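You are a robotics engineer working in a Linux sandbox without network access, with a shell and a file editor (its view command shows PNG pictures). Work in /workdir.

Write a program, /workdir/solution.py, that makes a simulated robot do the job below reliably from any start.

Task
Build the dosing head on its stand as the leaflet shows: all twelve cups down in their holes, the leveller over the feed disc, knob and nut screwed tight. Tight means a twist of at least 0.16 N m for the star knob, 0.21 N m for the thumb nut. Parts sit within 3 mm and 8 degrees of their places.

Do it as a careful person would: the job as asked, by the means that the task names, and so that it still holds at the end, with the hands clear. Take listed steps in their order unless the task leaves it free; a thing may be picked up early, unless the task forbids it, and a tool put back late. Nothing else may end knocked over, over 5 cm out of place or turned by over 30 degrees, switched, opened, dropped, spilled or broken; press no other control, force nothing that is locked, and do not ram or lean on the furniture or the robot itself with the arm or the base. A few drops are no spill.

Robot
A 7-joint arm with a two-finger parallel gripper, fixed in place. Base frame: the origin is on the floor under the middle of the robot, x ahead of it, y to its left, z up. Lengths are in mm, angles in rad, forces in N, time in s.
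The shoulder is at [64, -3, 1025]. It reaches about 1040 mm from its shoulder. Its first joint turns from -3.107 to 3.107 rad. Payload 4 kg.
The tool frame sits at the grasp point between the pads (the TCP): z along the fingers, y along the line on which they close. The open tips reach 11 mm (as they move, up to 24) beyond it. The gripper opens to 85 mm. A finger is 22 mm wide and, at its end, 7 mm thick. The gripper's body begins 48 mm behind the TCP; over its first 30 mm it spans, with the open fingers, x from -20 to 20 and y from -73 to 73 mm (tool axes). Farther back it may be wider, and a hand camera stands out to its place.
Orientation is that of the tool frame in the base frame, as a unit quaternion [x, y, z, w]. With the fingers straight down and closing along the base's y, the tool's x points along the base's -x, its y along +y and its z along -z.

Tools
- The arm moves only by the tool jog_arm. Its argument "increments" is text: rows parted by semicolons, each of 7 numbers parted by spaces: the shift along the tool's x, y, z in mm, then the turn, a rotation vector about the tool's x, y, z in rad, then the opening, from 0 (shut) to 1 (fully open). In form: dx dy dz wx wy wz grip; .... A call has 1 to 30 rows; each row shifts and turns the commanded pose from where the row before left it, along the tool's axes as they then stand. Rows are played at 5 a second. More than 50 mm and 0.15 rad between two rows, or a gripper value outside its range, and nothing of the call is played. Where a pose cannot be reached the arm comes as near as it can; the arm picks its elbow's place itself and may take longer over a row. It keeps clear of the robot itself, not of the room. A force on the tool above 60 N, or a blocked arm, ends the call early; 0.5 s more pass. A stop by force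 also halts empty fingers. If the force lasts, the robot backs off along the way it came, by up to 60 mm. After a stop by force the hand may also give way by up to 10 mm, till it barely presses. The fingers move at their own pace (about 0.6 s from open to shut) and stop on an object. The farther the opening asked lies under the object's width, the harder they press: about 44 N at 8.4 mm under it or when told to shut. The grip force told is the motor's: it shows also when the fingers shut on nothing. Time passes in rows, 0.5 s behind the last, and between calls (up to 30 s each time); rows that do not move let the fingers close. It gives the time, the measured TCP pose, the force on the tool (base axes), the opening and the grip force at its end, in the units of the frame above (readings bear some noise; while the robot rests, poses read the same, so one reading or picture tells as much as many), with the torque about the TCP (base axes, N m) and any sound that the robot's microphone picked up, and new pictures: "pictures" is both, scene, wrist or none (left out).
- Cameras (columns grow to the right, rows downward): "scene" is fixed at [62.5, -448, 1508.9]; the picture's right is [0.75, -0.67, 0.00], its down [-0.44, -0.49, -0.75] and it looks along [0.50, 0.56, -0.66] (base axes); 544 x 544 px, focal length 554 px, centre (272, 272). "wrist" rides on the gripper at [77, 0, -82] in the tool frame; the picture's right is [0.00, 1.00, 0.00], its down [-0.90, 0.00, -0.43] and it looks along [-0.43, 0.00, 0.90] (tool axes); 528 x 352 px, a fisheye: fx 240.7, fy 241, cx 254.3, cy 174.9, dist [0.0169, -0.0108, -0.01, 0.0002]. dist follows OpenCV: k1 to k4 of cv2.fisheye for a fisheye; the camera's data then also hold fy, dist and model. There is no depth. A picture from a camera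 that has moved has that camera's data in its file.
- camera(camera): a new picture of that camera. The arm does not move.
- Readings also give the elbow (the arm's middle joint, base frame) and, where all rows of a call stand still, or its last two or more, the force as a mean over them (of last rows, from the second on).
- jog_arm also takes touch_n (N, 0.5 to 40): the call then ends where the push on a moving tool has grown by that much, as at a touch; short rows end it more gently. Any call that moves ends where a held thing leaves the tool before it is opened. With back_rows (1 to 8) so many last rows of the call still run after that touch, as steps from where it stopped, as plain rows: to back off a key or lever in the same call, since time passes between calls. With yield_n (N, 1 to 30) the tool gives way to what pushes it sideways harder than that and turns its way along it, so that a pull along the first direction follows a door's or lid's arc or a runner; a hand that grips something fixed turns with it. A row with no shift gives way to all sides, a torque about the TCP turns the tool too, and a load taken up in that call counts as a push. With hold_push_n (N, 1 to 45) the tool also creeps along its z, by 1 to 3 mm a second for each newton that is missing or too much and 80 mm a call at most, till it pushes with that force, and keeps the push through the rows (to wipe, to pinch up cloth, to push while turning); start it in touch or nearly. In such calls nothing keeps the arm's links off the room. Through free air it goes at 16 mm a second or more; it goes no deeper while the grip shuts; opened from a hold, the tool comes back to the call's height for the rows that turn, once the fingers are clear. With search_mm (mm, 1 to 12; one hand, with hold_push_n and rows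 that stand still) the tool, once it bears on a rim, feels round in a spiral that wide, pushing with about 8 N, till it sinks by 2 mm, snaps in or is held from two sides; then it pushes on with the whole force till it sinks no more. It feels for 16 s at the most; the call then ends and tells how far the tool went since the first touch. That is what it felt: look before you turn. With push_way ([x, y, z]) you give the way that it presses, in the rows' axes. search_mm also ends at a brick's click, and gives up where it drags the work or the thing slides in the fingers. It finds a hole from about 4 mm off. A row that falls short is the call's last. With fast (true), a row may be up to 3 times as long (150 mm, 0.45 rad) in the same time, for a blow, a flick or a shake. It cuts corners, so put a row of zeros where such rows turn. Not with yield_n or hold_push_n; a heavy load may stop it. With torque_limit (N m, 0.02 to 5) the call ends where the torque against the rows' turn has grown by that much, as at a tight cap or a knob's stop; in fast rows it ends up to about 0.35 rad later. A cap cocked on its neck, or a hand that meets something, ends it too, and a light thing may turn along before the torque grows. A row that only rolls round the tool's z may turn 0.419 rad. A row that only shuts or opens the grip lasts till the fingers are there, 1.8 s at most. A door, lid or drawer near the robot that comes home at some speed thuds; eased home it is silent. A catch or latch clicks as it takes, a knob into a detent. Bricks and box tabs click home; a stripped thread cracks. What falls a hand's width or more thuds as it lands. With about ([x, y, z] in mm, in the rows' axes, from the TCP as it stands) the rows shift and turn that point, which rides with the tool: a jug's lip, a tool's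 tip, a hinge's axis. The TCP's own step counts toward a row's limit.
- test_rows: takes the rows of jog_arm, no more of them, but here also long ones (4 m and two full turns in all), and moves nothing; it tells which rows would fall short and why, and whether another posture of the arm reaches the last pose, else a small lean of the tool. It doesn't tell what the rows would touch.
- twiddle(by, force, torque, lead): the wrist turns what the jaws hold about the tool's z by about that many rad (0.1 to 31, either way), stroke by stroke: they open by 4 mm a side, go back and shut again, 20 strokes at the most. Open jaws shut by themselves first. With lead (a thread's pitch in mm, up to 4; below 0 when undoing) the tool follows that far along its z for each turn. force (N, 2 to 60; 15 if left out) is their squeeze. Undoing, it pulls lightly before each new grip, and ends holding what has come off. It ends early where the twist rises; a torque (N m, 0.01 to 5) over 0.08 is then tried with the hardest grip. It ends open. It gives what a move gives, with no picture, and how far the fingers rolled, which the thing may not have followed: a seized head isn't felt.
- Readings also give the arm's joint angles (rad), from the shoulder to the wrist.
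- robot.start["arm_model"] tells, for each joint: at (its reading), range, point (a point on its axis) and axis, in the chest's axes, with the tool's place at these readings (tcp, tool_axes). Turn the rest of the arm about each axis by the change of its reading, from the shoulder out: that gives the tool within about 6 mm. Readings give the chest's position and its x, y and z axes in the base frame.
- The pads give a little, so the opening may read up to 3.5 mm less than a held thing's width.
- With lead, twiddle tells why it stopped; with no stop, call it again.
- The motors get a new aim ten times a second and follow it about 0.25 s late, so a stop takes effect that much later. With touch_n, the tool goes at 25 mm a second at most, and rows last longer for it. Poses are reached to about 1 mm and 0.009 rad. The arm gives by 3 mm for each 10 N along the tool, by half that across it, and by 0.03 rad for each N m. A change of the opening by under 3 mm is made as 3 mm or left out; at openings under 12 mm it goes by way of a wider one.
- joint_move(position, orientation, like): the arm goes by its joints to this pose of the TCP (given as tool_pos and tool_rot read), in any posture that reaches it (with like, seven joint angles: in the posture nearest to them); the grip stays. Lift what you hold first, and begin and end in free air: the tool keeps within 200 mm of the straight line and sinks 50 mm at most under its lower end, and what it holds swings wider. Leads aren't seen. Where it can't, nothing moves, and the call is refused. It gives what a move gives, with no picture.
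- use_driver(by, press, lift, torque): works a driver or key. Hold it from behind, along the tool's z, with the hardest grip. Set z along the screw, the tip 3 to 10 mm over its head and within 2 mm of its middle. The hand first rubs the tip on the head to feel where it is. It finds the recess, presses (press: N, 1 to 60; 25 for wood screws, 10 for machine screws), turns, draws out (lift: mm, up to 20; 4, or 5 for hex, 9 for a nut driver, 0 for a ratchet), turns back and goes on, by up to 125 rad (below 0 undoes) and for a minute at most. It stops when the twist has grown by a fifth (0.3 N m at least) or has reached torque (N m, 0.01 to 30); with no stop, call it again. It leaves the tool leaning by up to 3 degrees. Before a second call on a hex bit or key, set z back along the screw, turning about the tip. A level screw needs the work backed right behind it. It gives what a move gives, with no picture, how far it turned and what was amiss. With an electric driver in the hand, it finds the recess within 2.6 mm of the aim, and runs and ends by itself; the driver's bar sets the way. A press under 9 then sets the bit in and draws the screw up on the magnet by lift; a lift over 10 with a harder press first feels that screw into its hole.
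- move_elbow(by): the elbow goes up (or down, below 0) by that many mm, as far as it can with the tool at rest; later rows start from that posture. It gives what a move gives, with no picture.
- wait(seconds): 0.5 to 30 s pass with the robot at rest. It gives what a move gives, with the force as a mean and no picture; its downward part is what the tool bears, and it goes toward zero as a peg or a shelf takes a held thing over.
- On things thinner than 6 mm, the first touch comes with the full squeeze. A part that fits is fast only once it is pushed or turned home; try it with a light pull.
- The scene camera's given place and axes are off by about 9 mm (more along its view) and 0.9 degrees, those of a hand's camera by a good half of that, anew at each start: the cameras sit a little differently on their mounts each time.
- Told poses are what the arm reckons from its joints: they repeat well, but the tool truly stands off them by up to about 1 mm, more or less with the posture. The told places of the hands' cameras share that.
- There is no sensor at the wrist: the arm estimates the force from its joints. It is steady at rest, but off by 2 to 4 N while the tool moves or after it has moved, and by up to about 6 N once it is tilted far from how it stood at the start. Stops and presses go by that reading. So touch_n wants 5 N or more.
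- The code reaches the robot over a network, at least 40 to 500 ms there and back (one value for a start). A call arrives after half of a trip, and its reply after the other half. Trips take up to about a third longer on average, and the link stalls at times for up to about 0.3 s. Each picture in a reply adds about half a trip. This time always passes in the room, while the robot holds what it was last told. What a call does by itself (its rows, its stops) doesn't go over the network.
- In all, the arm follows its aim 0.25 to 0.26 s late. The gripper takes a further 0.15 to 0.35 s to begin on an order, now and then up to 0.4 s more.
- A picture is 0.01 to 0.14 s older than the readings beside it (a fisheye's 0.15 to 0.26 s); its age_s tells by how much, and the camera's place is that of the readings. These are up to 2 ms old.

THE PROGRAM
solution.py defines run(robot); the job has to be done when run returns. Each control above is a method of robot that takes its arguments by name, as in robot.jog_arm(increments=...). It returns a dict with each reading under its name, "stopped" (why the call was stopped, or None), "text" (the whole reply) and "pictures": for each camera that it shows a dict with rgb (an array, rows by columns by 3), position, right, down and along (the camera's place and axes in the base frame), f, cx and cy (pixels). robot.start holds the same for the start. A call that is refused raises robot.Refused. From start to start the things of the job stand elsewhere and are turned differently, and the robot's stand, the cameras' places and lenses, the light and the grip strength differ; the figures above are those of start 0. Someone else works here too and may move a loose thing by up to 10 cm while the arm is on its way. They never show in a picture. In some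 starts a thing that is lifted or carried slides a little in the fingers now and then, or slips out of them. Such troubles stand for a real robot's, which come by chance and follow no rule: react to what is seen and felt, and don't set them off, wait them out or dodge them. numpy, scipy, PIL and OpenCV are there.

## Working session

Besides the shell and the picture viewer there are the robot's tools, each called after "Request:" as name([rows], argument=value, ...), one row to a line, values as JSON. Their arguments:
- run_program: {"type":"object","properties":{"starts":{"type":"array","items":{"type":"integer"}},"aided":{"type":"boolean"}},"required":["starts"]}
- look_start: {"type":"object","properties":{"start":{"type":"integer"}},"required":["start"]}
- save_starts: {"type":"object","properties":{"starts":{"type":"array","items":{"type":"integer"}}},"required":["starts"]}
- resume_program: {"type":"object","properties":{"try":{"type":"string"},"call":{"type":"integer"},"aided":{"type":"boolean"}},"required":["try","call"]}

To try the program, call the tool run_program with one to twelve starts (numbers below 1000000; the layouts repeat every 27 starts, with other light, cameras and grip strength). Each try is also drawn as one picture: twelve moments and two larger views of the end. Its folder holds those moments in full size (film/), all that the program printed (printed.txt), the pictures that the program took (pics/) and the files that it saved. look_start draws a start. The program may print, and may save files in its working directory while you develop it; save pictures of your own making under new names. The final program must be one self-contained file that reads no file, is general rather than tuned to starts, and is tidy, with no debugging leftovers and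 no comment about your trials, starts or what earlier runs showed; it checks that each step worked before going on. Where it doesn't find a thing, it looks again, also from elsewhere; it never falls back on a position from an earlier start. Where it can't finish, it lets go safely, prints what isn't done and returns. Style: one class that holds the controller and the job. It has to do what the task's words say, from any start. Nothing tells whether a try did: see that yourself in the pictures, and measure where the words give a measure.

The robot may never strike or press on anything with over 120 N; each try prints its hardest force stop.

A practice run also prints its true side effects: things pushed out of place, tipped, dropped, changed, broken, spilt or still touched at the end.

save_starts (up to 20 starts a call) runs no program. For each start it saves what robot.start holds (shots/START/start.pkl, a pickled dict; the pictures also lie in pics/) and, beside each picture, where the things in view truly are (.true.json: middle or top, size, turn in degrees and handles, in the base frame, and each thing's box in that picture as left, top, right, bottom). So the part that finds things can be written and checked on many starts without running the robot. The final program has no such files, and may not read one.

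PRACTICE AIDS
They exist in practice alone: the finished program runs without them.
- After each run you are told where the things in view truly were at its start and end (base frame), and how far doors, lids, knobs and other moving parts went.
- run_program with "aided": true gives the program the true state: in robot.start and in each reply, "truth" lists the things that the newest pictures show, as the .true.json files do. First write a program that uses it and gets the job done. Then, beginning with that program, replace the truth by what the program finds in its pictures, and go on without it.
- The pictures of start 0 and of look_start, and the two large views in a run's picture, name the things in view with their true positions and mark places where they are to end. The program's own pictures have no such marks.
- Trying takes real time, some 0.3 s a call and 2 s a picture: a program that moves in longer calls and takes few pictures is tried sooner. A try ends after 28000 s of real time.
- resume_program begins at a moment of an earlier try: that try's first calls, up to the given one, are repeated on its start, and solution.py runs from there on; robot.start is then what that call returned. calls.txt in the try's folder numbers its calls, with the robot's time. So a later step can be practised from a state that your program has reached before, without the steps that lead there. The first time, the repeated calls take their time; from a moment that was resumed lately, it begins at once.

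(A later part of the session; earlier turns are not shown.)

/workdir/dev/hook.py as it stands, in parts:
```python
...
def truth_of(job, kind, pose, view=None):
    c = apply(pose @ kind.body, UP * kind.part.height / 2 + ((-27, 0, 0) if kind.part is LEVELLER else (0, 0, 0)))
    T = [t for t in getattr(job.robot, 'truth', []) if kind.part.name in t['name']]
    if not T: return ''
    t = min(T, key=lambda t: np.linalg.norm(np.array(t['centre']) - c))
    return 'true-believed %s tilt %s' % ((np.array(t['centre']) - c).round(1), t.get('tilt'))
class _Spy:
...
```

Request:
run_program(starts=[9], aided=true)

```text
start 9: the program ran to its end; ended at 1837 s after 662 calls; force stops 0; side effects: doser leveller is still touched; picture: runs/019_start9/film.png
truly, at the start (base frame, mm): thrust bush middle [651.0, 524.0, 748.0], turned -131.0 degrees; cup disc middle [693.0, 353.0, 753.0], turned -88.0 degrees; wide cup middle [507.0, 219.0, 754.0], turned 114.0 degrees; wide cup middle [552.0, 448.0, 754.0], turned 48.0 degrees; wide cup middle [422.0, 223.0, 754.0], turned -1.0 degrees; wide cup middle [431.0, 395.0, 754.0], turned -143.0 degrees; wide cup middle [435.0, 307.0, 754.0], turned -113.0 degrees; wide cup middle [527.0, 530.0, 754.0], turned 17.0 degrees; dose spacer middle [578.0, 384.0, 746.0], turned -70.0 degrees; feed disc middle [669.0, -78.0, 752.0], turned -104.0 degrees; narrow cup middle [462.0, -70.0, 763.0], turned -94.0 degrees; narrow cup middle [398.0, -172.0, 763.0], turned 70.0 degrees; narrow cup middle [522.0, -68.0, 763.0], turned -158.0 degrees; narrow cup middle [895.0, -166.0, 763.0], turned 39.0 degrees; narrow cup middle [509.0, 150.0, 763.0], turned -132.0 degrees; narrow cup middle [545.0, -275.0, 763.0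], turned -69.0 degrees
truly, at the end (base frame, mm): thrust bush middle [651.0, 524.0, 748.0], turned -131.0 degrees; cup disc middle [693.0, 353.0, 753.0], turned -88.0 degrees; wide cup middle [507.0, 219.0, 754.0], turned 114.0 degrees; wide cup middle [552.0, 448.0, 754.0], turned 48.0 degrees; wide cup middle [474.0, -200.0, 754.0], turned 113.0 degrees; wide cup middle [431.0, 395.0, 754.0], turned -143.0 degrees; wide cup middle [507.0, 369.0, 754.0], turned -18.0 degrees; dose spacer middle [519.0, 27.0, 746.0], turned -84.0 degrees; feed disc middle [669.0, -78.0, 752.0], turned -104.0 degrees; narrow cup middle [462.0, -70.0, 763.0], turned -94.0 degrees; narrow cup middle [451.0, 84.0, 763.0], turned 151.0 degrees; narrow cup middle [522.0, -68.0, 763.0], turned -158.0 degrees; narrow cup middle [560.0, -188.0, 763.0], turned -41.0 degrees; narrow cup middle [509.0, 150.0, 763.0], turned -132.0 degrees; narrow cup middle [545.0, -275.0, 763.0], turned -69.0 degrees; leaf leveller middle [822.0, -161.0, 751.0], turned -69.0 degrees
Setback: there is no room for the leveller.
Setback: there is no room for the leveller.
Setback: there is no room for the leveller.
Setback: there is no room for the leveller.
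Setback: there is no room for the leveller.
Setback: there is no room for the leveller.
```

```bash
cd /workdir && grep -E "^(STEP|SPOILT|GOT|recog|forget|sure|SETB|plan|  !)" runs/019_start9/log.txt | sed -E 's/\[[-0-9. ]+, [-0-9. ]+\], //g; s/true-believed//; s/(wide|narrow|thumb|star|post|dose) (cup|nut|knob|sleeve|spacer)//g; s/[(),'"'"']//g' | awk '/^(STEP|SPOILT|recog)/{printf "\n"} {printf "%s; ", substr($0,1,110)}' | cut -c1-330
```

```text
STEP ; plan  6.4 0.64 38 17; sure  0.79; 
recognise [toppled  0.47 toppled  0.39  0.31 upturned  0.28]  [-0.3  0.3  0.5] tilt 81; plan toppled  100.0 None; plan toppled  0.4 0.0 35 9.5; plan toppled  100.0 None; plan toppled  10.1 0.0 27.5 9.5; forget  [502. 113.]; sure toppled  0.58; 
recognise [toppled  0.48 toppled  0.42  0.36 upturned  0.36]  [-1.7 -0.8 -0.5] tilt 82; plan toppled  100.0 None; plan toppled  0.7 0.0 35 9.5; sure toppled  0.55; 
recognise [toppled  0.55 toppled  0.49  0.31 upturned  0.27]  [ 0.  -0.1  0.5] tilt 81; plan toppled  100.0 None; plan toppled  0.4 0.0 35 9.5; sure toppled  0.63; 
recognise [toppled  0.53 toppled  0.47  0.31  0.27]  [-0.7 -0.4  0.5] tilt 81; plan toppled  100.0 None; plan toppled  0.4 0.0 35 9.5; sure toppled  0.6; 
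SPOILT; 
recognise [toppled  0.44 toppled  0.38  0.29  0.24]  [-0.7 -0.7  0.5] tilt 81; plan toppled  4.2 0.56 35 9.5; sure toppled  0.54; 
recognise [ 0.47 upturned  0.44 toppled  0.35 toppled  0.15]  [-3.2 -5.9  0.2] tilt 0; plan  4.8 0.2 38 17; sure  0.7; GOT   [ 0.7 -0.3  0.2] tilt 0; 
STEP ; plan  5.9 0.64 32 35; sure  0.88; 
recognise [toppled  0.8 toppled  0.4 upturned  0.31  0.28]  [-0.2 -0.2 -0.2] tilt 85; forget  [536.   3.]; plan toppled  100.0 None; plan toppled  0.7 0.0 28 6.0; forget  [438. 274.]; sure toppled  0.9; 
recognise [toppled  0.8 toppled  0.68 toppled  0.27 toppled  0.22]  [-0.4 -0.4 -0.2] tilt 85; plan toppled  100.0 None; plan toppled  0.3 0.0 28 6.0; sure toppled  0.84; 
recognise [toppled  0.78 toppled  0.67 toppled  0.27  0.22]  [-0.8  0.3 -0.2] tilt 85; plan toppled  100.0 None; plan toppled  0.4 0.0 28 6.0; sure toppled  0.85; 
recognise [toppled  0.8 toppled  0.69 toppled  0.26 toppled  0.2]  [-0.7 -0.  -0.2] tilt 85; plan toppled  100.0 None; plan toppled  0.4 0.0 28 6.0; sure toppled  0.84; 
recognise [toppled  0.78 toppled  0.68 toppled  0.26 toppled  0.21]  [-1.4 -0.5 -0.2] tilt 85; plan toppled  100.0 None; plan toppled  0.3 0.0 28 6.0; sure toppled  0.81; 
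SPOILT; 
recognise [toppled  0.82 toppled  0.7 toppled  0.26 toppled  0.22]  [-0.5 -1.5 -0.2] tilt 85; plan toppled  4.2 0.48 28 6.0; sure toppled  0.87; 
recognise [ 0.8  0.79 upturned  0.58 upturned  0.57]  [-0.3 -0.8 -0.5] tilt 0; plan  5.0 0.56 32 35; sure  0.9; GOT   [-0.9 -0.9  0.5] tilt 0; 
STEP ; plan  4.5 0.72 29.2 5; sure  0.89; 
recognise [toppled  0.62 toppled  0.58  0.45  0.42] ; forget  [507. 330.]; plan toppled  100.0 None; plan toppled  0.7 0.0 29.2 6.6; sure toppled  0.81; 
recognise [toppled  0.71 toppled  0.7  0.47  0.46] ; plan toppled  100.0 None; plan toppled  0.6 0.0 29.2 6.6; sure toppled  0.89; 
recognise [toppled  0.63 toppled  0.6  0.44  0.43] ; plan toppled  100.0 None; plan toppled  0.4 0.0 29.2 6.6; sure toppled  0.88; 
recognise [toppled  0.62 toppled  0.59  0.46  0.44] ; forget  [504. 326.]; plan toppled  100.0 None; plan toppled  0.4 0.0 29.2 6.6; sure toppled  0.9; 
recognise [toppled  0.69 toppled  0.68  0.52  0.51] ; plan toppled  100.0 None; plan toppled  0.4 0.0 29.2 6.6; sure toppled  0.88; 
SPOILT; 
recognise [toppled  0.7 toppled  0.69  0.48  0.47] ; forget  [504. 326.]; plan toppled  5.7 0.72 29.2 6.6; sure toppled  0.79; 
recognise [ 0.84  0.79 upturned  0.58 toppled  0.55] ; plan  0.0 0.0 29.2 5; sure  0.71; GOT  ; 
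STEP ; plan  100.0 None; plan  0.0 0.0 39 8; sure  0.55; plan  100.0 None; plan  0.0 0.0 39 8; sure  0.55; plan  100.0 None; plan  0.2 0.0 39 8; sure  0.57; plan  100.0 None; plan  0.0 0.0 39 8; sure  0.53; plan  100.0 None; plan  0.0 0.0 39 8; sure  0.54; plan  100.0 None; plan  0.0 0.0 39 8; sure  0.52; 
SPOILT; plan  0.0 0.0 39 8; sure  0.54; GOT  ; 
STEP ; plan  4.6 0.78 22 11; sure  0.87; 
recognise [toppled  0.76 toppled  0.76  0.3  0.25] ; forget  [518. 188.]; 
SPOILT; plan toppled  4.9 0.72 22 3.0; sure toppled  0.94; 
recognise [ 0.79  0.74 toppled  0.49 toppled  0.45] ; plan  0.0 0.0 22 11; sure  0.94; GOT  ; 
STEP ; plan  4.5 0.78 32 3; sure  0.96; 
recognise [toppled  0.79 toppled  0.77  0.45  0.43]  [-0.7 -0.1 -1. ] tilt 90; 
SPOILT; plan toppled  7.3 0.72 32 8.0; sure toppled  0.92; 
recognise [ 0.82  0.77 toppled  0.51 toppled  0.43] ; plan  0.0 0.0 32 3; sure  0.93; GOT   [-0.2 -0.   0. ] tilt 180; 
STEP leveller; SETBACK there is no room for the leveller; 
SPOILT; plan leveller 7.2 0.56 16 8; sure leveller 0.96; GOT leveller ; SETBACK there is no room for the leveller; SETBACK there is no room for the leveller; SETBACK there is no room for the leveller; SETBACK there is no room for the leveller; SETBACK there is no room for the leveller; 
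```

```bash
cd /workdir; wc -l src/*.py; cat dev/build.sh; cat src/a_head.py src/b_shapes.py
```

```text
   64 src/a_head.py
  253 src/b_shapes.py
   79 src/c_hand.py
  322 src/d_vision.py
  753 src/e_job.py
 1471 total
#!/bin/bash
cd /workdir
if [ "$1" = final ]; then cat src/*.py | grep -v '#DEV' > solution.py; else cat src/*.py dev/hook.py > solution.py; fi
python3 -m py_compile solution.py && wc -l solution.py
"""Builds the dosing head on its stand, in the order of the leaflet.

Lengths are in mm and angles in rad. A pose is a 4 x 4 matrix in the base frame; a part's own frame
lies in the middle of its underside, z along its axis. The hand's attitude is given by a heading (the
side on which its camera stands) and a lean (how far the fingers point towards that side).
"""
import itertools
from types import SimpleNamespace

import cv2
import numpy as np
from scipy.optimize import least_squares
from scipy.spatial.transform import Rotation

TURN = 2 * np.pi
SIXTHS = np.arange(6) * TURN / 6
UP = np.array([0.0, 0.0, 1.0])
FULL_OPENING = 85.0
BENCH = 740.0           # height of the bench's top
HOLE_PITCH = 52.0       # from a disc's middle to its holes
POST_OFFSET = 97.0      # from the spindle to the side post


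# ---------------------------------------------------------------- geometry

def wrap(angle, period=TURN):
    return (angle + period / 2) % period - period / 2


def unit(angle):
    return np.stack([np.cos(angle), np.sin(angle), np.zeros_like(angle, float)], -1)


def frame(position=(0, 0, 0), turn=(0, 0, 0)):
    pose = np.eye(4)
    pose[:3, :3] = Rotation.from_rotvec(np.array(turn, float)).as_matrix()
    pose[:3, 3] = position
    return pose


def upright(position, yaw=0.0):
    return frame(position, UP * yaw)


def shifted(pose, shift):
    return frame(shift) @ pose


def apply(pose, points):
    return points @ pose[:3, :3].T + pose[:3, 3]


def yaw_of(pose):
    return np.arctan2(pose[1, 0], pose[0, 0])


def gap(a, b):
    """Level distance between two poses."""
    return np.hypot(*(a[:2, 3] - b[:2, 3]))


def grid(*axes):
    return np.array(list(itertools.product(*axes)), float)


# ---------------------------------------------------------------- the things of the job

def loop(points):
    """A closed curve as rows of point and tangent."""
    tangents = np.roll(points, -1, 0) - np.roll(points, 1, 0)
    return np.hstack([points, tangents / np.linalg.norm(tangents, axis=1, keepdims=True)])


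def circle(radius, z, centre=(0, 0, 0)):
    count = int(np.clip(2.2 * radius, 10, 72))
    return loop(radius * unit(np.arange(count) * TURN / count) + centre + UP * z)


def line(a, b, step=4.0):
    a, b = np.array(a, float), np.array(b, float)
    length = np.linalg.norm(b - a)
    count = max(2, int(length / step))
    points = a + (b - a) * (np.arange(count)[:, None] + 0.5) / count
    return np.hstack([points, np.tile((b - a) / length, (count, 1))])


def polygon(corners, z, step):
    corners = [(x, y, z) for x, y in corners]
    return np.vstack([line(a, b, step) for a, b in zip(corners, corners[1:] + corners[:1])])


def holes(radius, z):
    return np.vstack([circle(radius, z, HOLE_PITCH * unit(a)) for a in SIXTHS + TURN / 12])


def star(radius, z):
    angles = np.arange(60) * TURN / 60
    return loop(radius * (1 + 0.145 * np.cos(6 * angles))[:, None] * unit(angles) + UP * z)


def make_kind(name, colour, face, patch, walls, edges, period=0.0, bulk=None, grips=()):
    """One sort of thing.

    colour: log(red / green), log(blue / green), their spread, and the range of its brightness
        relative to the picture's
    face: height of the top face by which it is sought; patch: points of that face
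    walls: its round bodies as (x, radius, foot, top)
    edges: its other edges; period: the turn after which it looks the same (0: it is round)
    bulk: the room that it takes, as (x, inner radius, outer radius, top)
    grips: the ways to hold it
    """
    rims = [circle(r, z, (x, 0, 0)) for x, r, foot, top in walls for z in (foot, top)[top - foot < 4:]]
    bulk = [(x, 0, r, top) for x, r, _, top in walls] if bulk is None else bulk
    kind = SimpleNamespace(name=name, colour=colour, face=face, patch=np.vstack(patch)[:, :3], walls=walls,
                           edges=np.vstack(rims + edges), period=period, bulk=bulk, grips=grips, body=np.eye(4),
                           height=max(b[3] for b in bulk), radius=max(abs(b[0]) + b[2] for b in bulk))
    kind.part, kind.solids = kind, []
    return kind


def make_grip(width, tips, floor=0.0, x=0.0, headings=None, askew=False):
    """The fingers close to width at x, their tips at the height tips and clear of the height floor.

    askew: they come in wide open at any heading, and the part turns into line as they close.
    """
    return SimpleNamespace(width=width, tips=tips, floor=floor, x=x, headings=headings, askew=askew,
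                           opening=FULL_OPENING if askew else min(width + 14, FULL_OPENING),
                           release=min(width + 8, FULL_OPENING))


def ring_kind(name, colour, bore, walls, *tips):
    _, radius, _, height = walls[0]
    return make_kind(name, colour, height, [circle((radius + bore) / 2, height)], walls,
                     [circle(bore, 0), circle(bore, height)], grips=[make_grip(2 * radius, z) for z in tips])


ACROSS, ENDWISE = (0, np.pi), (np.pi / 2, -np.pi / 2)       # headings that close along a part's y or x
PLATE = [(115, 80), (-85, 80), (-85, -80), (115, -80)]
BASE_DISC = make_kind('base disc', (-0.02, 0.03, 0.15, 0.3, 0.8), 18, [circle(r, 18) for r in (35, 50, 68)],
                      [(0, 76, 10, 18)], [])
STAND = make_kind(
    'stand', BASE_DISC.colour, 18, [BASE_DISC.patch], BASE_DISC.walls,
    [polygon(PLATE, 10, 9.0)] + [circle(4.5, 13, (x - 10 * np.sign(x), y - 10 * np.sign(y), 0)) for x, y in PLATE],
    bulk=[(0, 0, 76, 18), (0, 0, 9.6, 96), (0, 0, 4, 114), (POST_OFFSET, 0, 9, 58), (POST_OFFSET, 0, 7, 106),
          (POST_OFFSET, 0, 4, 122)])
BUSH = ring_kind('thrust bush', (0.3, -0.55, 0.25, 0.3, 3.0), 10.1, [(0, 16, 0, 16)], 4)
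SPACER = ring_kind('dose spacer', (0.9, -0.05, 0.4, 0.3, 3.0), 10.1, [(0, 16, 0, 12)], 3)
SLEEVE = ring_kind('post sleeve', (0.08, -0.8, 0.35, 0.5, 3.0), 7.4, [(0, 11, 0, 26)], 11)
NUT = ring_kind('thumb nut', (0.16, -0.9, 0.3, 0.3, 3.0), 3.9, [(0, 14.6, 6, 16), (0, 8.5, 0, 6)], 5)
WIDE_CUP = ring_kind('wide cup', (-0.06, -0.02, 0.16, 0.4, 3.0), 13.7, [(0, 19, 26.5, 27.5), (0, 16, 0, 26.5)], 17, 23)
NARROW_CUP = ring_kind('narrow cup', (0.0, -0.02, 0.13, 1.15, 3.0), 10.6, [(0, 16, 45, 47), (0, 12.3, 0, 45)], 35, 42)
CUP_DISC = make_kind(
    'cup disc', (-0.42, 0.36, 0.28, 0.3, 3.0), 8, [circle(27, 8), circle(71, 8)], [(0, 75, 0, 8), (0, 15.6, 8, 26)],
    [holes(16.6, 8)], TURN / 6, grips=[make_grip(32, 12, floor=8)])
FEED_DISC = make_kind(
    'feed disc', (-0.03, 0.0, 0.14, 0.85, 3.0), 6, [circle(27, 6), circle(68, 6)], [(0, 15.6, 6, 24)],
    [holes(12.9, 6), circle(75, 16)], TURN / 6, bulk=[(0, 0, 75, 6), (0, 71, 75, 16), (0, 0, 16, 24)],
    grips=[make_grip(32, 10, floor=6)])
KNOB = make_kind(
    'star knob', (-0.02, 0.0, 0.16, 0.05, 0.75), 22, [circle(8, 22), circle(14, 22)], [(0, 11, 0, 10)],
    [star(17.7, 22), star(18.6, 10.5), circle(3.8, 0)] + [circle(3.8, 22)] * 3, TURN / 6, bulk=[(0, 0, 22, 22)],
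    grips=[make_grip(39, 8, headings=tuple(SIXTHS))])
KNOB.walls.append((0, 16, 11, 22))
LEVELLER = make_kind(
    'leveller', (-0.7, -0.46, 0.28, 0.3, 3.0), 20, [line((-62, 0, 20), (-8, 0, 20))], [],
    [circle(11, 20)[circle(11, 20)[:, 0] > -6], polygon([(5.2, 5.2), (-5.2, 5.2), (-5.2, -5.2), (5.2, -5.2)], 20, 2.0),
     line((-10, 7.8, 20), (-66, 7.8, 20)), line((-10, -7.8, 20), (-66, -7.8, 20)), line((-66, -7, 20), (-66, 7, 20))],
    TURN, bulk=[(0, 0, 11, 20)] + [(x, 0, 8, 20) for x in range(-58, -10, 6)],
    grips=[make_grip(16, 8, x=-24, headings=ACROSS), make_grip(77, 8, x=-27.5, headings=ENDWISE),
           make_grip(22, 8, askew=True)])
LEAFLET_WIDTH, LEAFLET_DEPTH, LEAFLET_HEIGHT = 430.0, 165.0, 260.0
LEAFLET_FOOT = make_kind(
    'leaflet', (0.0, -0.04, 0.12, 1.1, 3.0), 0, [line((x, -205, 0), (x, 205, 0)) for x in (4, 8, 14)], [],
    [line((0, -210, 0), (0, 210, 0))], TURN, bulk=[(0, 0, 210, 0)])
COUNTS = [(CUP_DISC, 1), (FEED_DISC, 1), (LEVELLER, 1), (SPACER, 1), (KNOB, 1), (SLEEVE, 1), (BUSH, 1), (NUT, 1),
          (NARROW_CUP, 6), (WIDE_CUP, 6)]


def body_points(kind):
    rims = [circle(outer, z, (x, 0, 0)) for x, _, outer, top in kind.part.bulk for z in (0, top)]
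    return apply(kind.body, np.vstack(rims)[:, :3])


def hidden(points, eye, walls):
    """Which points a thing's own round bodies hide from the eye (all in the thing's frame)."""
    ray = eye - points
    rise = np.where(abs(ray[:, 2]) < 1e-6, 1e-6, ray[:, 2])
    blocked = np.zeros(len(points), bool)
    for x, radius, foot, top in walls:
        near, far = np.sort([(foot + 0.2 - points[:, 2]) / rise, (top - 0.2 - points[:, 2]) / rise], axis=0)
        start = points[:, :2] - (x, 0)
        closest = -(start * ray[:, :2]).sum(1) / ((ray[:, :2] ** 2).sum(1) + 1e-9)
        closest = np.clip(closest, np.maximum(near, 0), np.maximum(far, 0))
        blocked |= (far > 0) & (np.linalg.norm(start + closest[:, None] * ray[:, :2], axis=1) < radius - 0.02)
    return blocked


def silhouette(solids, eye):
    """The contour of convex solids as the eye sees them, laid in a plane through their middle."""
    ray = np.vstack(solids).mean(0) - eye
    depth = np.linalg.norm(ray)
    camera = frame(eye, (0, np.arccos(ray[2] / depth), 0))
    camera[:3, :3] = upright(eye, np.arctan2(ray[1], ray[0]))[:3, :3] @ camera[:3, :3]
    mask = np.zeros((480, 480), np.uint8)
    for solid in solids:
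        local = apply(np.linalg.inv(camera), solid)
        cv2.fillConvexPoly(mask, cv2.convexHull((240.5 + 4 * depth * local[:, :2] / local[:, 2:]).astype(np.int32)), 1)
    contour = max(cv2.findContours(mask, cv2.RETR_EXTERNAL, cv2.CHAIN_APPROX_NONE)[0], key=len)[::6, 0]
    return loop(apply(camera, np.column_stack([(contour - 240) / 4, np.full(len(contour), depth)])))


def outline(kind, pose, eye):
    """The edges of a thing that show from the eye, in the thing's frame."""
    if kind.solids:
        return silhouette(kind.solids, apply(np.linalg.inv(pose), eye))
    eye = apply(np.linalg.inv(pose @ kind.body), eye)
    edges = [kind.edges]
    for x, radius, foot, top in kind.walls:
        distance = np.hypot(eye[0] - x, eye[1])
        if distance > 1.5 * radius and top - foot > 10:
            for side in (-1, 1):
                at = (x, 0, 0) + radius * unit(np.arctan2(eye[1], eye[0] - x) + side * np.arccos(radius / distance))
                edges.append(line(at + UP * foot, at + UP * top, 3.0))
    edges = np.vstack(edges)
    edges = edges[~hidden(edges[:, :3], eye, kind.walls)]
    return np.hstack([apply(kind.body, edges[:, :3]), edges[:, 3:] @ kind.body[:3, :3].T])


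def solids_of(part):
    """A part as a few convex solids, each given by its points."""
    rounds = [(x, 0, radius, foot, top) for x, radius, foot, top in part.walls]
    if part is KNOB:
        rounds += [(x, y, 5.8, 11, 21.5) for x, y, _ in 15.5 * unit(SIXTHS)]
    solids = [np.vstack([circle(radius, z, (x, y, 0))[:, :3] for z in heights]) for x, y, radius, *heights in rounds]
    if part is LEVELLER:
        solids = [body_points(part)[:48], grid((-66, 0), (-7.8, 7.8), (14, 20)), grid((-66, -35), (-2, 2), (0, 14))]
    return solids


def fallen_kind(righted, tilt, grips, roll=0.0):
    """A part as it rests after a fall, turned by tilt. A quarter turn back makes it the kind righted.

    On its side it is known by its silhouette, upside down by its edges.
    """
    part = righted.part
    body = frame(turn=tilt) @ upright(-UP * part.height / 2, roll)
    inverted = body[2, 2] < -0.9
    heights = apply(body, np.vstack(solids_of(part)))[:, 2]
    body, height = shifted(body, -UP * heights.min()), np.ptp(heights)
    bulk = [(x, 0, outer if inverted else np.hypot(outer, part.height / 2), height) for x, _, outer, _ in part.bulk]
    solids = [apply(body, solid) for solid in solids_of(part)]
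    return SimpleNamespace(**{
        **vars(part), 'name': f'{"upturned" if inverted else "toppled"} {part.name}', 'righted': righted, 'body': body,
        'pivot': np.arctan2(tilt[1], tilt[0]), 'grips': grips, 'period': part.period if inverted else TURN,
        'solids': [] if inverted else solids, 'patch': apply(body, part.patch), 'face': height / 2, 'height': height,
        'bulk': bulk, 'radius': max(abs(b[0]) + b[2] for b in bulk)})


def falls_of(part, width, slope=0.0, upturned=(), roll=0.0):
    """The ways in which a round part may come to rest: on its side and, given a grip for that, upside down."""
    tips = width / 2 - 8
    grips = [make_grip(width, tips, x=max(part.height / 2 - 3.5, 6), headings=ACROSS),
             make_grip(part.height, tips, headings=ENDWISE)]
    toppled = fallen_kind(part, (0, np.pi / 2 - slope, 0), grips, roll)
    return [toppled] + [fallen_kind(toppled, (0, np.pi, 0), [grip], roll) for grip in upturned]


LENGTHWISE = [make_grip(77, 4, x=-27.5, headings=ENDWISE)]
FALLS = (falls_of(BUSH, 32) + falls_of(SPACER, 32) + falls_of(SLEEVE, 22)
         + falls_of(WIDE_CUP, 35, 0.11, [make_grip(32, 13)]) + falls_of(NARROW_CUP, 28, 0.08, [make_grip(24.6, 28)])
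         + falls_of(NUT, 29.2, 0, [make_grip(29.2, 2)])
         + falls_of(KNOB, 42, 0, [make_grip(42, 2, headings=tuple(SIXTHS))], TURN / 12)
         + [fallen_kind(LEVELLER, (side * np.pi / 2, 0, 0), LENGTHWISE) for side in (-1, 1)])
FALLS.append(fallen_kind(FALLS[-1], (np.pi, 0, 0), LENGTHWISE))


def rests_of(part):
    """The kinds as which a part may be found after a fall. A disc only ever lands flat."""
    falls = [kind for kind in FALLS if kind.part is part]
    return [part] + falls if falls else []


def make_step(kind, place, foot, entry, drop=0.0, inside=0.0, plumb=False):
    """Where a part goes: on the spindle, on the post, or into the holes of a disc.

    foot, entry: height of its underside over the bench when it is home, and when it first meets the work
    drop: how far above home the hand may plan to let it go, to slide down by itself
    inside: how far above home it counts as put in; plumb: it needs an upright hand
    """
    return SimpleNamespace(kind=kind, place=place, foot=foot, entry=entry, drop=drop, inside=inside, plumb=plumb)


STEPS = ([make_step(BUSH, 'spindle', 18, 114, drop=12, inside=20), make_step(CUP_DISC, 'spindle', 34, 114, drop=3)]
         + [make_step(WIDE_CUP, CUP_DISC, 19, 42, drop=13, inside=16)] * 6
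         + [make_step(SPACER, 'spindle', 60, 114, drop=8, inside=12), make_step(FEED_DISC, 'spindle', 72, 114)]
         + [make_step(NARROW_CUP, FEED_DISC, 36, 78, drop=18, inside=26)] * 6
         + [make_step(KNOB, 'spindle', 96, 114, inside=12.5, plumb=True), make_step(SLEEVE, 'post', 58, 122, inside=8),
            make_step(LEVELLER, 'post', 84, 122, plumb=True), make_step(NUT, 'post', 104, 122, inside=12.5, plumb=True)])


def make_thing(kind, pose, score=1.0):
    return SimpleNamespace(kind=kind, pose=pose, score=score)


def on_bench(thing):
    return thing.pose[2, 3] < BENCH + 1


def top_of(kind):
    """The kind as it shows once it is fitted: its top face alone."""
    return SimpleNamespace(**{**vars(kind), 'edges': kind.edges[kind.edges[:, 2] >= kind.face]})


def columns_of(thing):
    """The room that a thing takes, as upright columns (x, y, inner radius, outer radius, top)."""
    return [(*apply(thing.pose, np.array([x, 0, 0.0]))[:2], inner, outer, thing.pose[2, 3] + top)
            for x, inner, outer, top in thing.kind.bulk]
```

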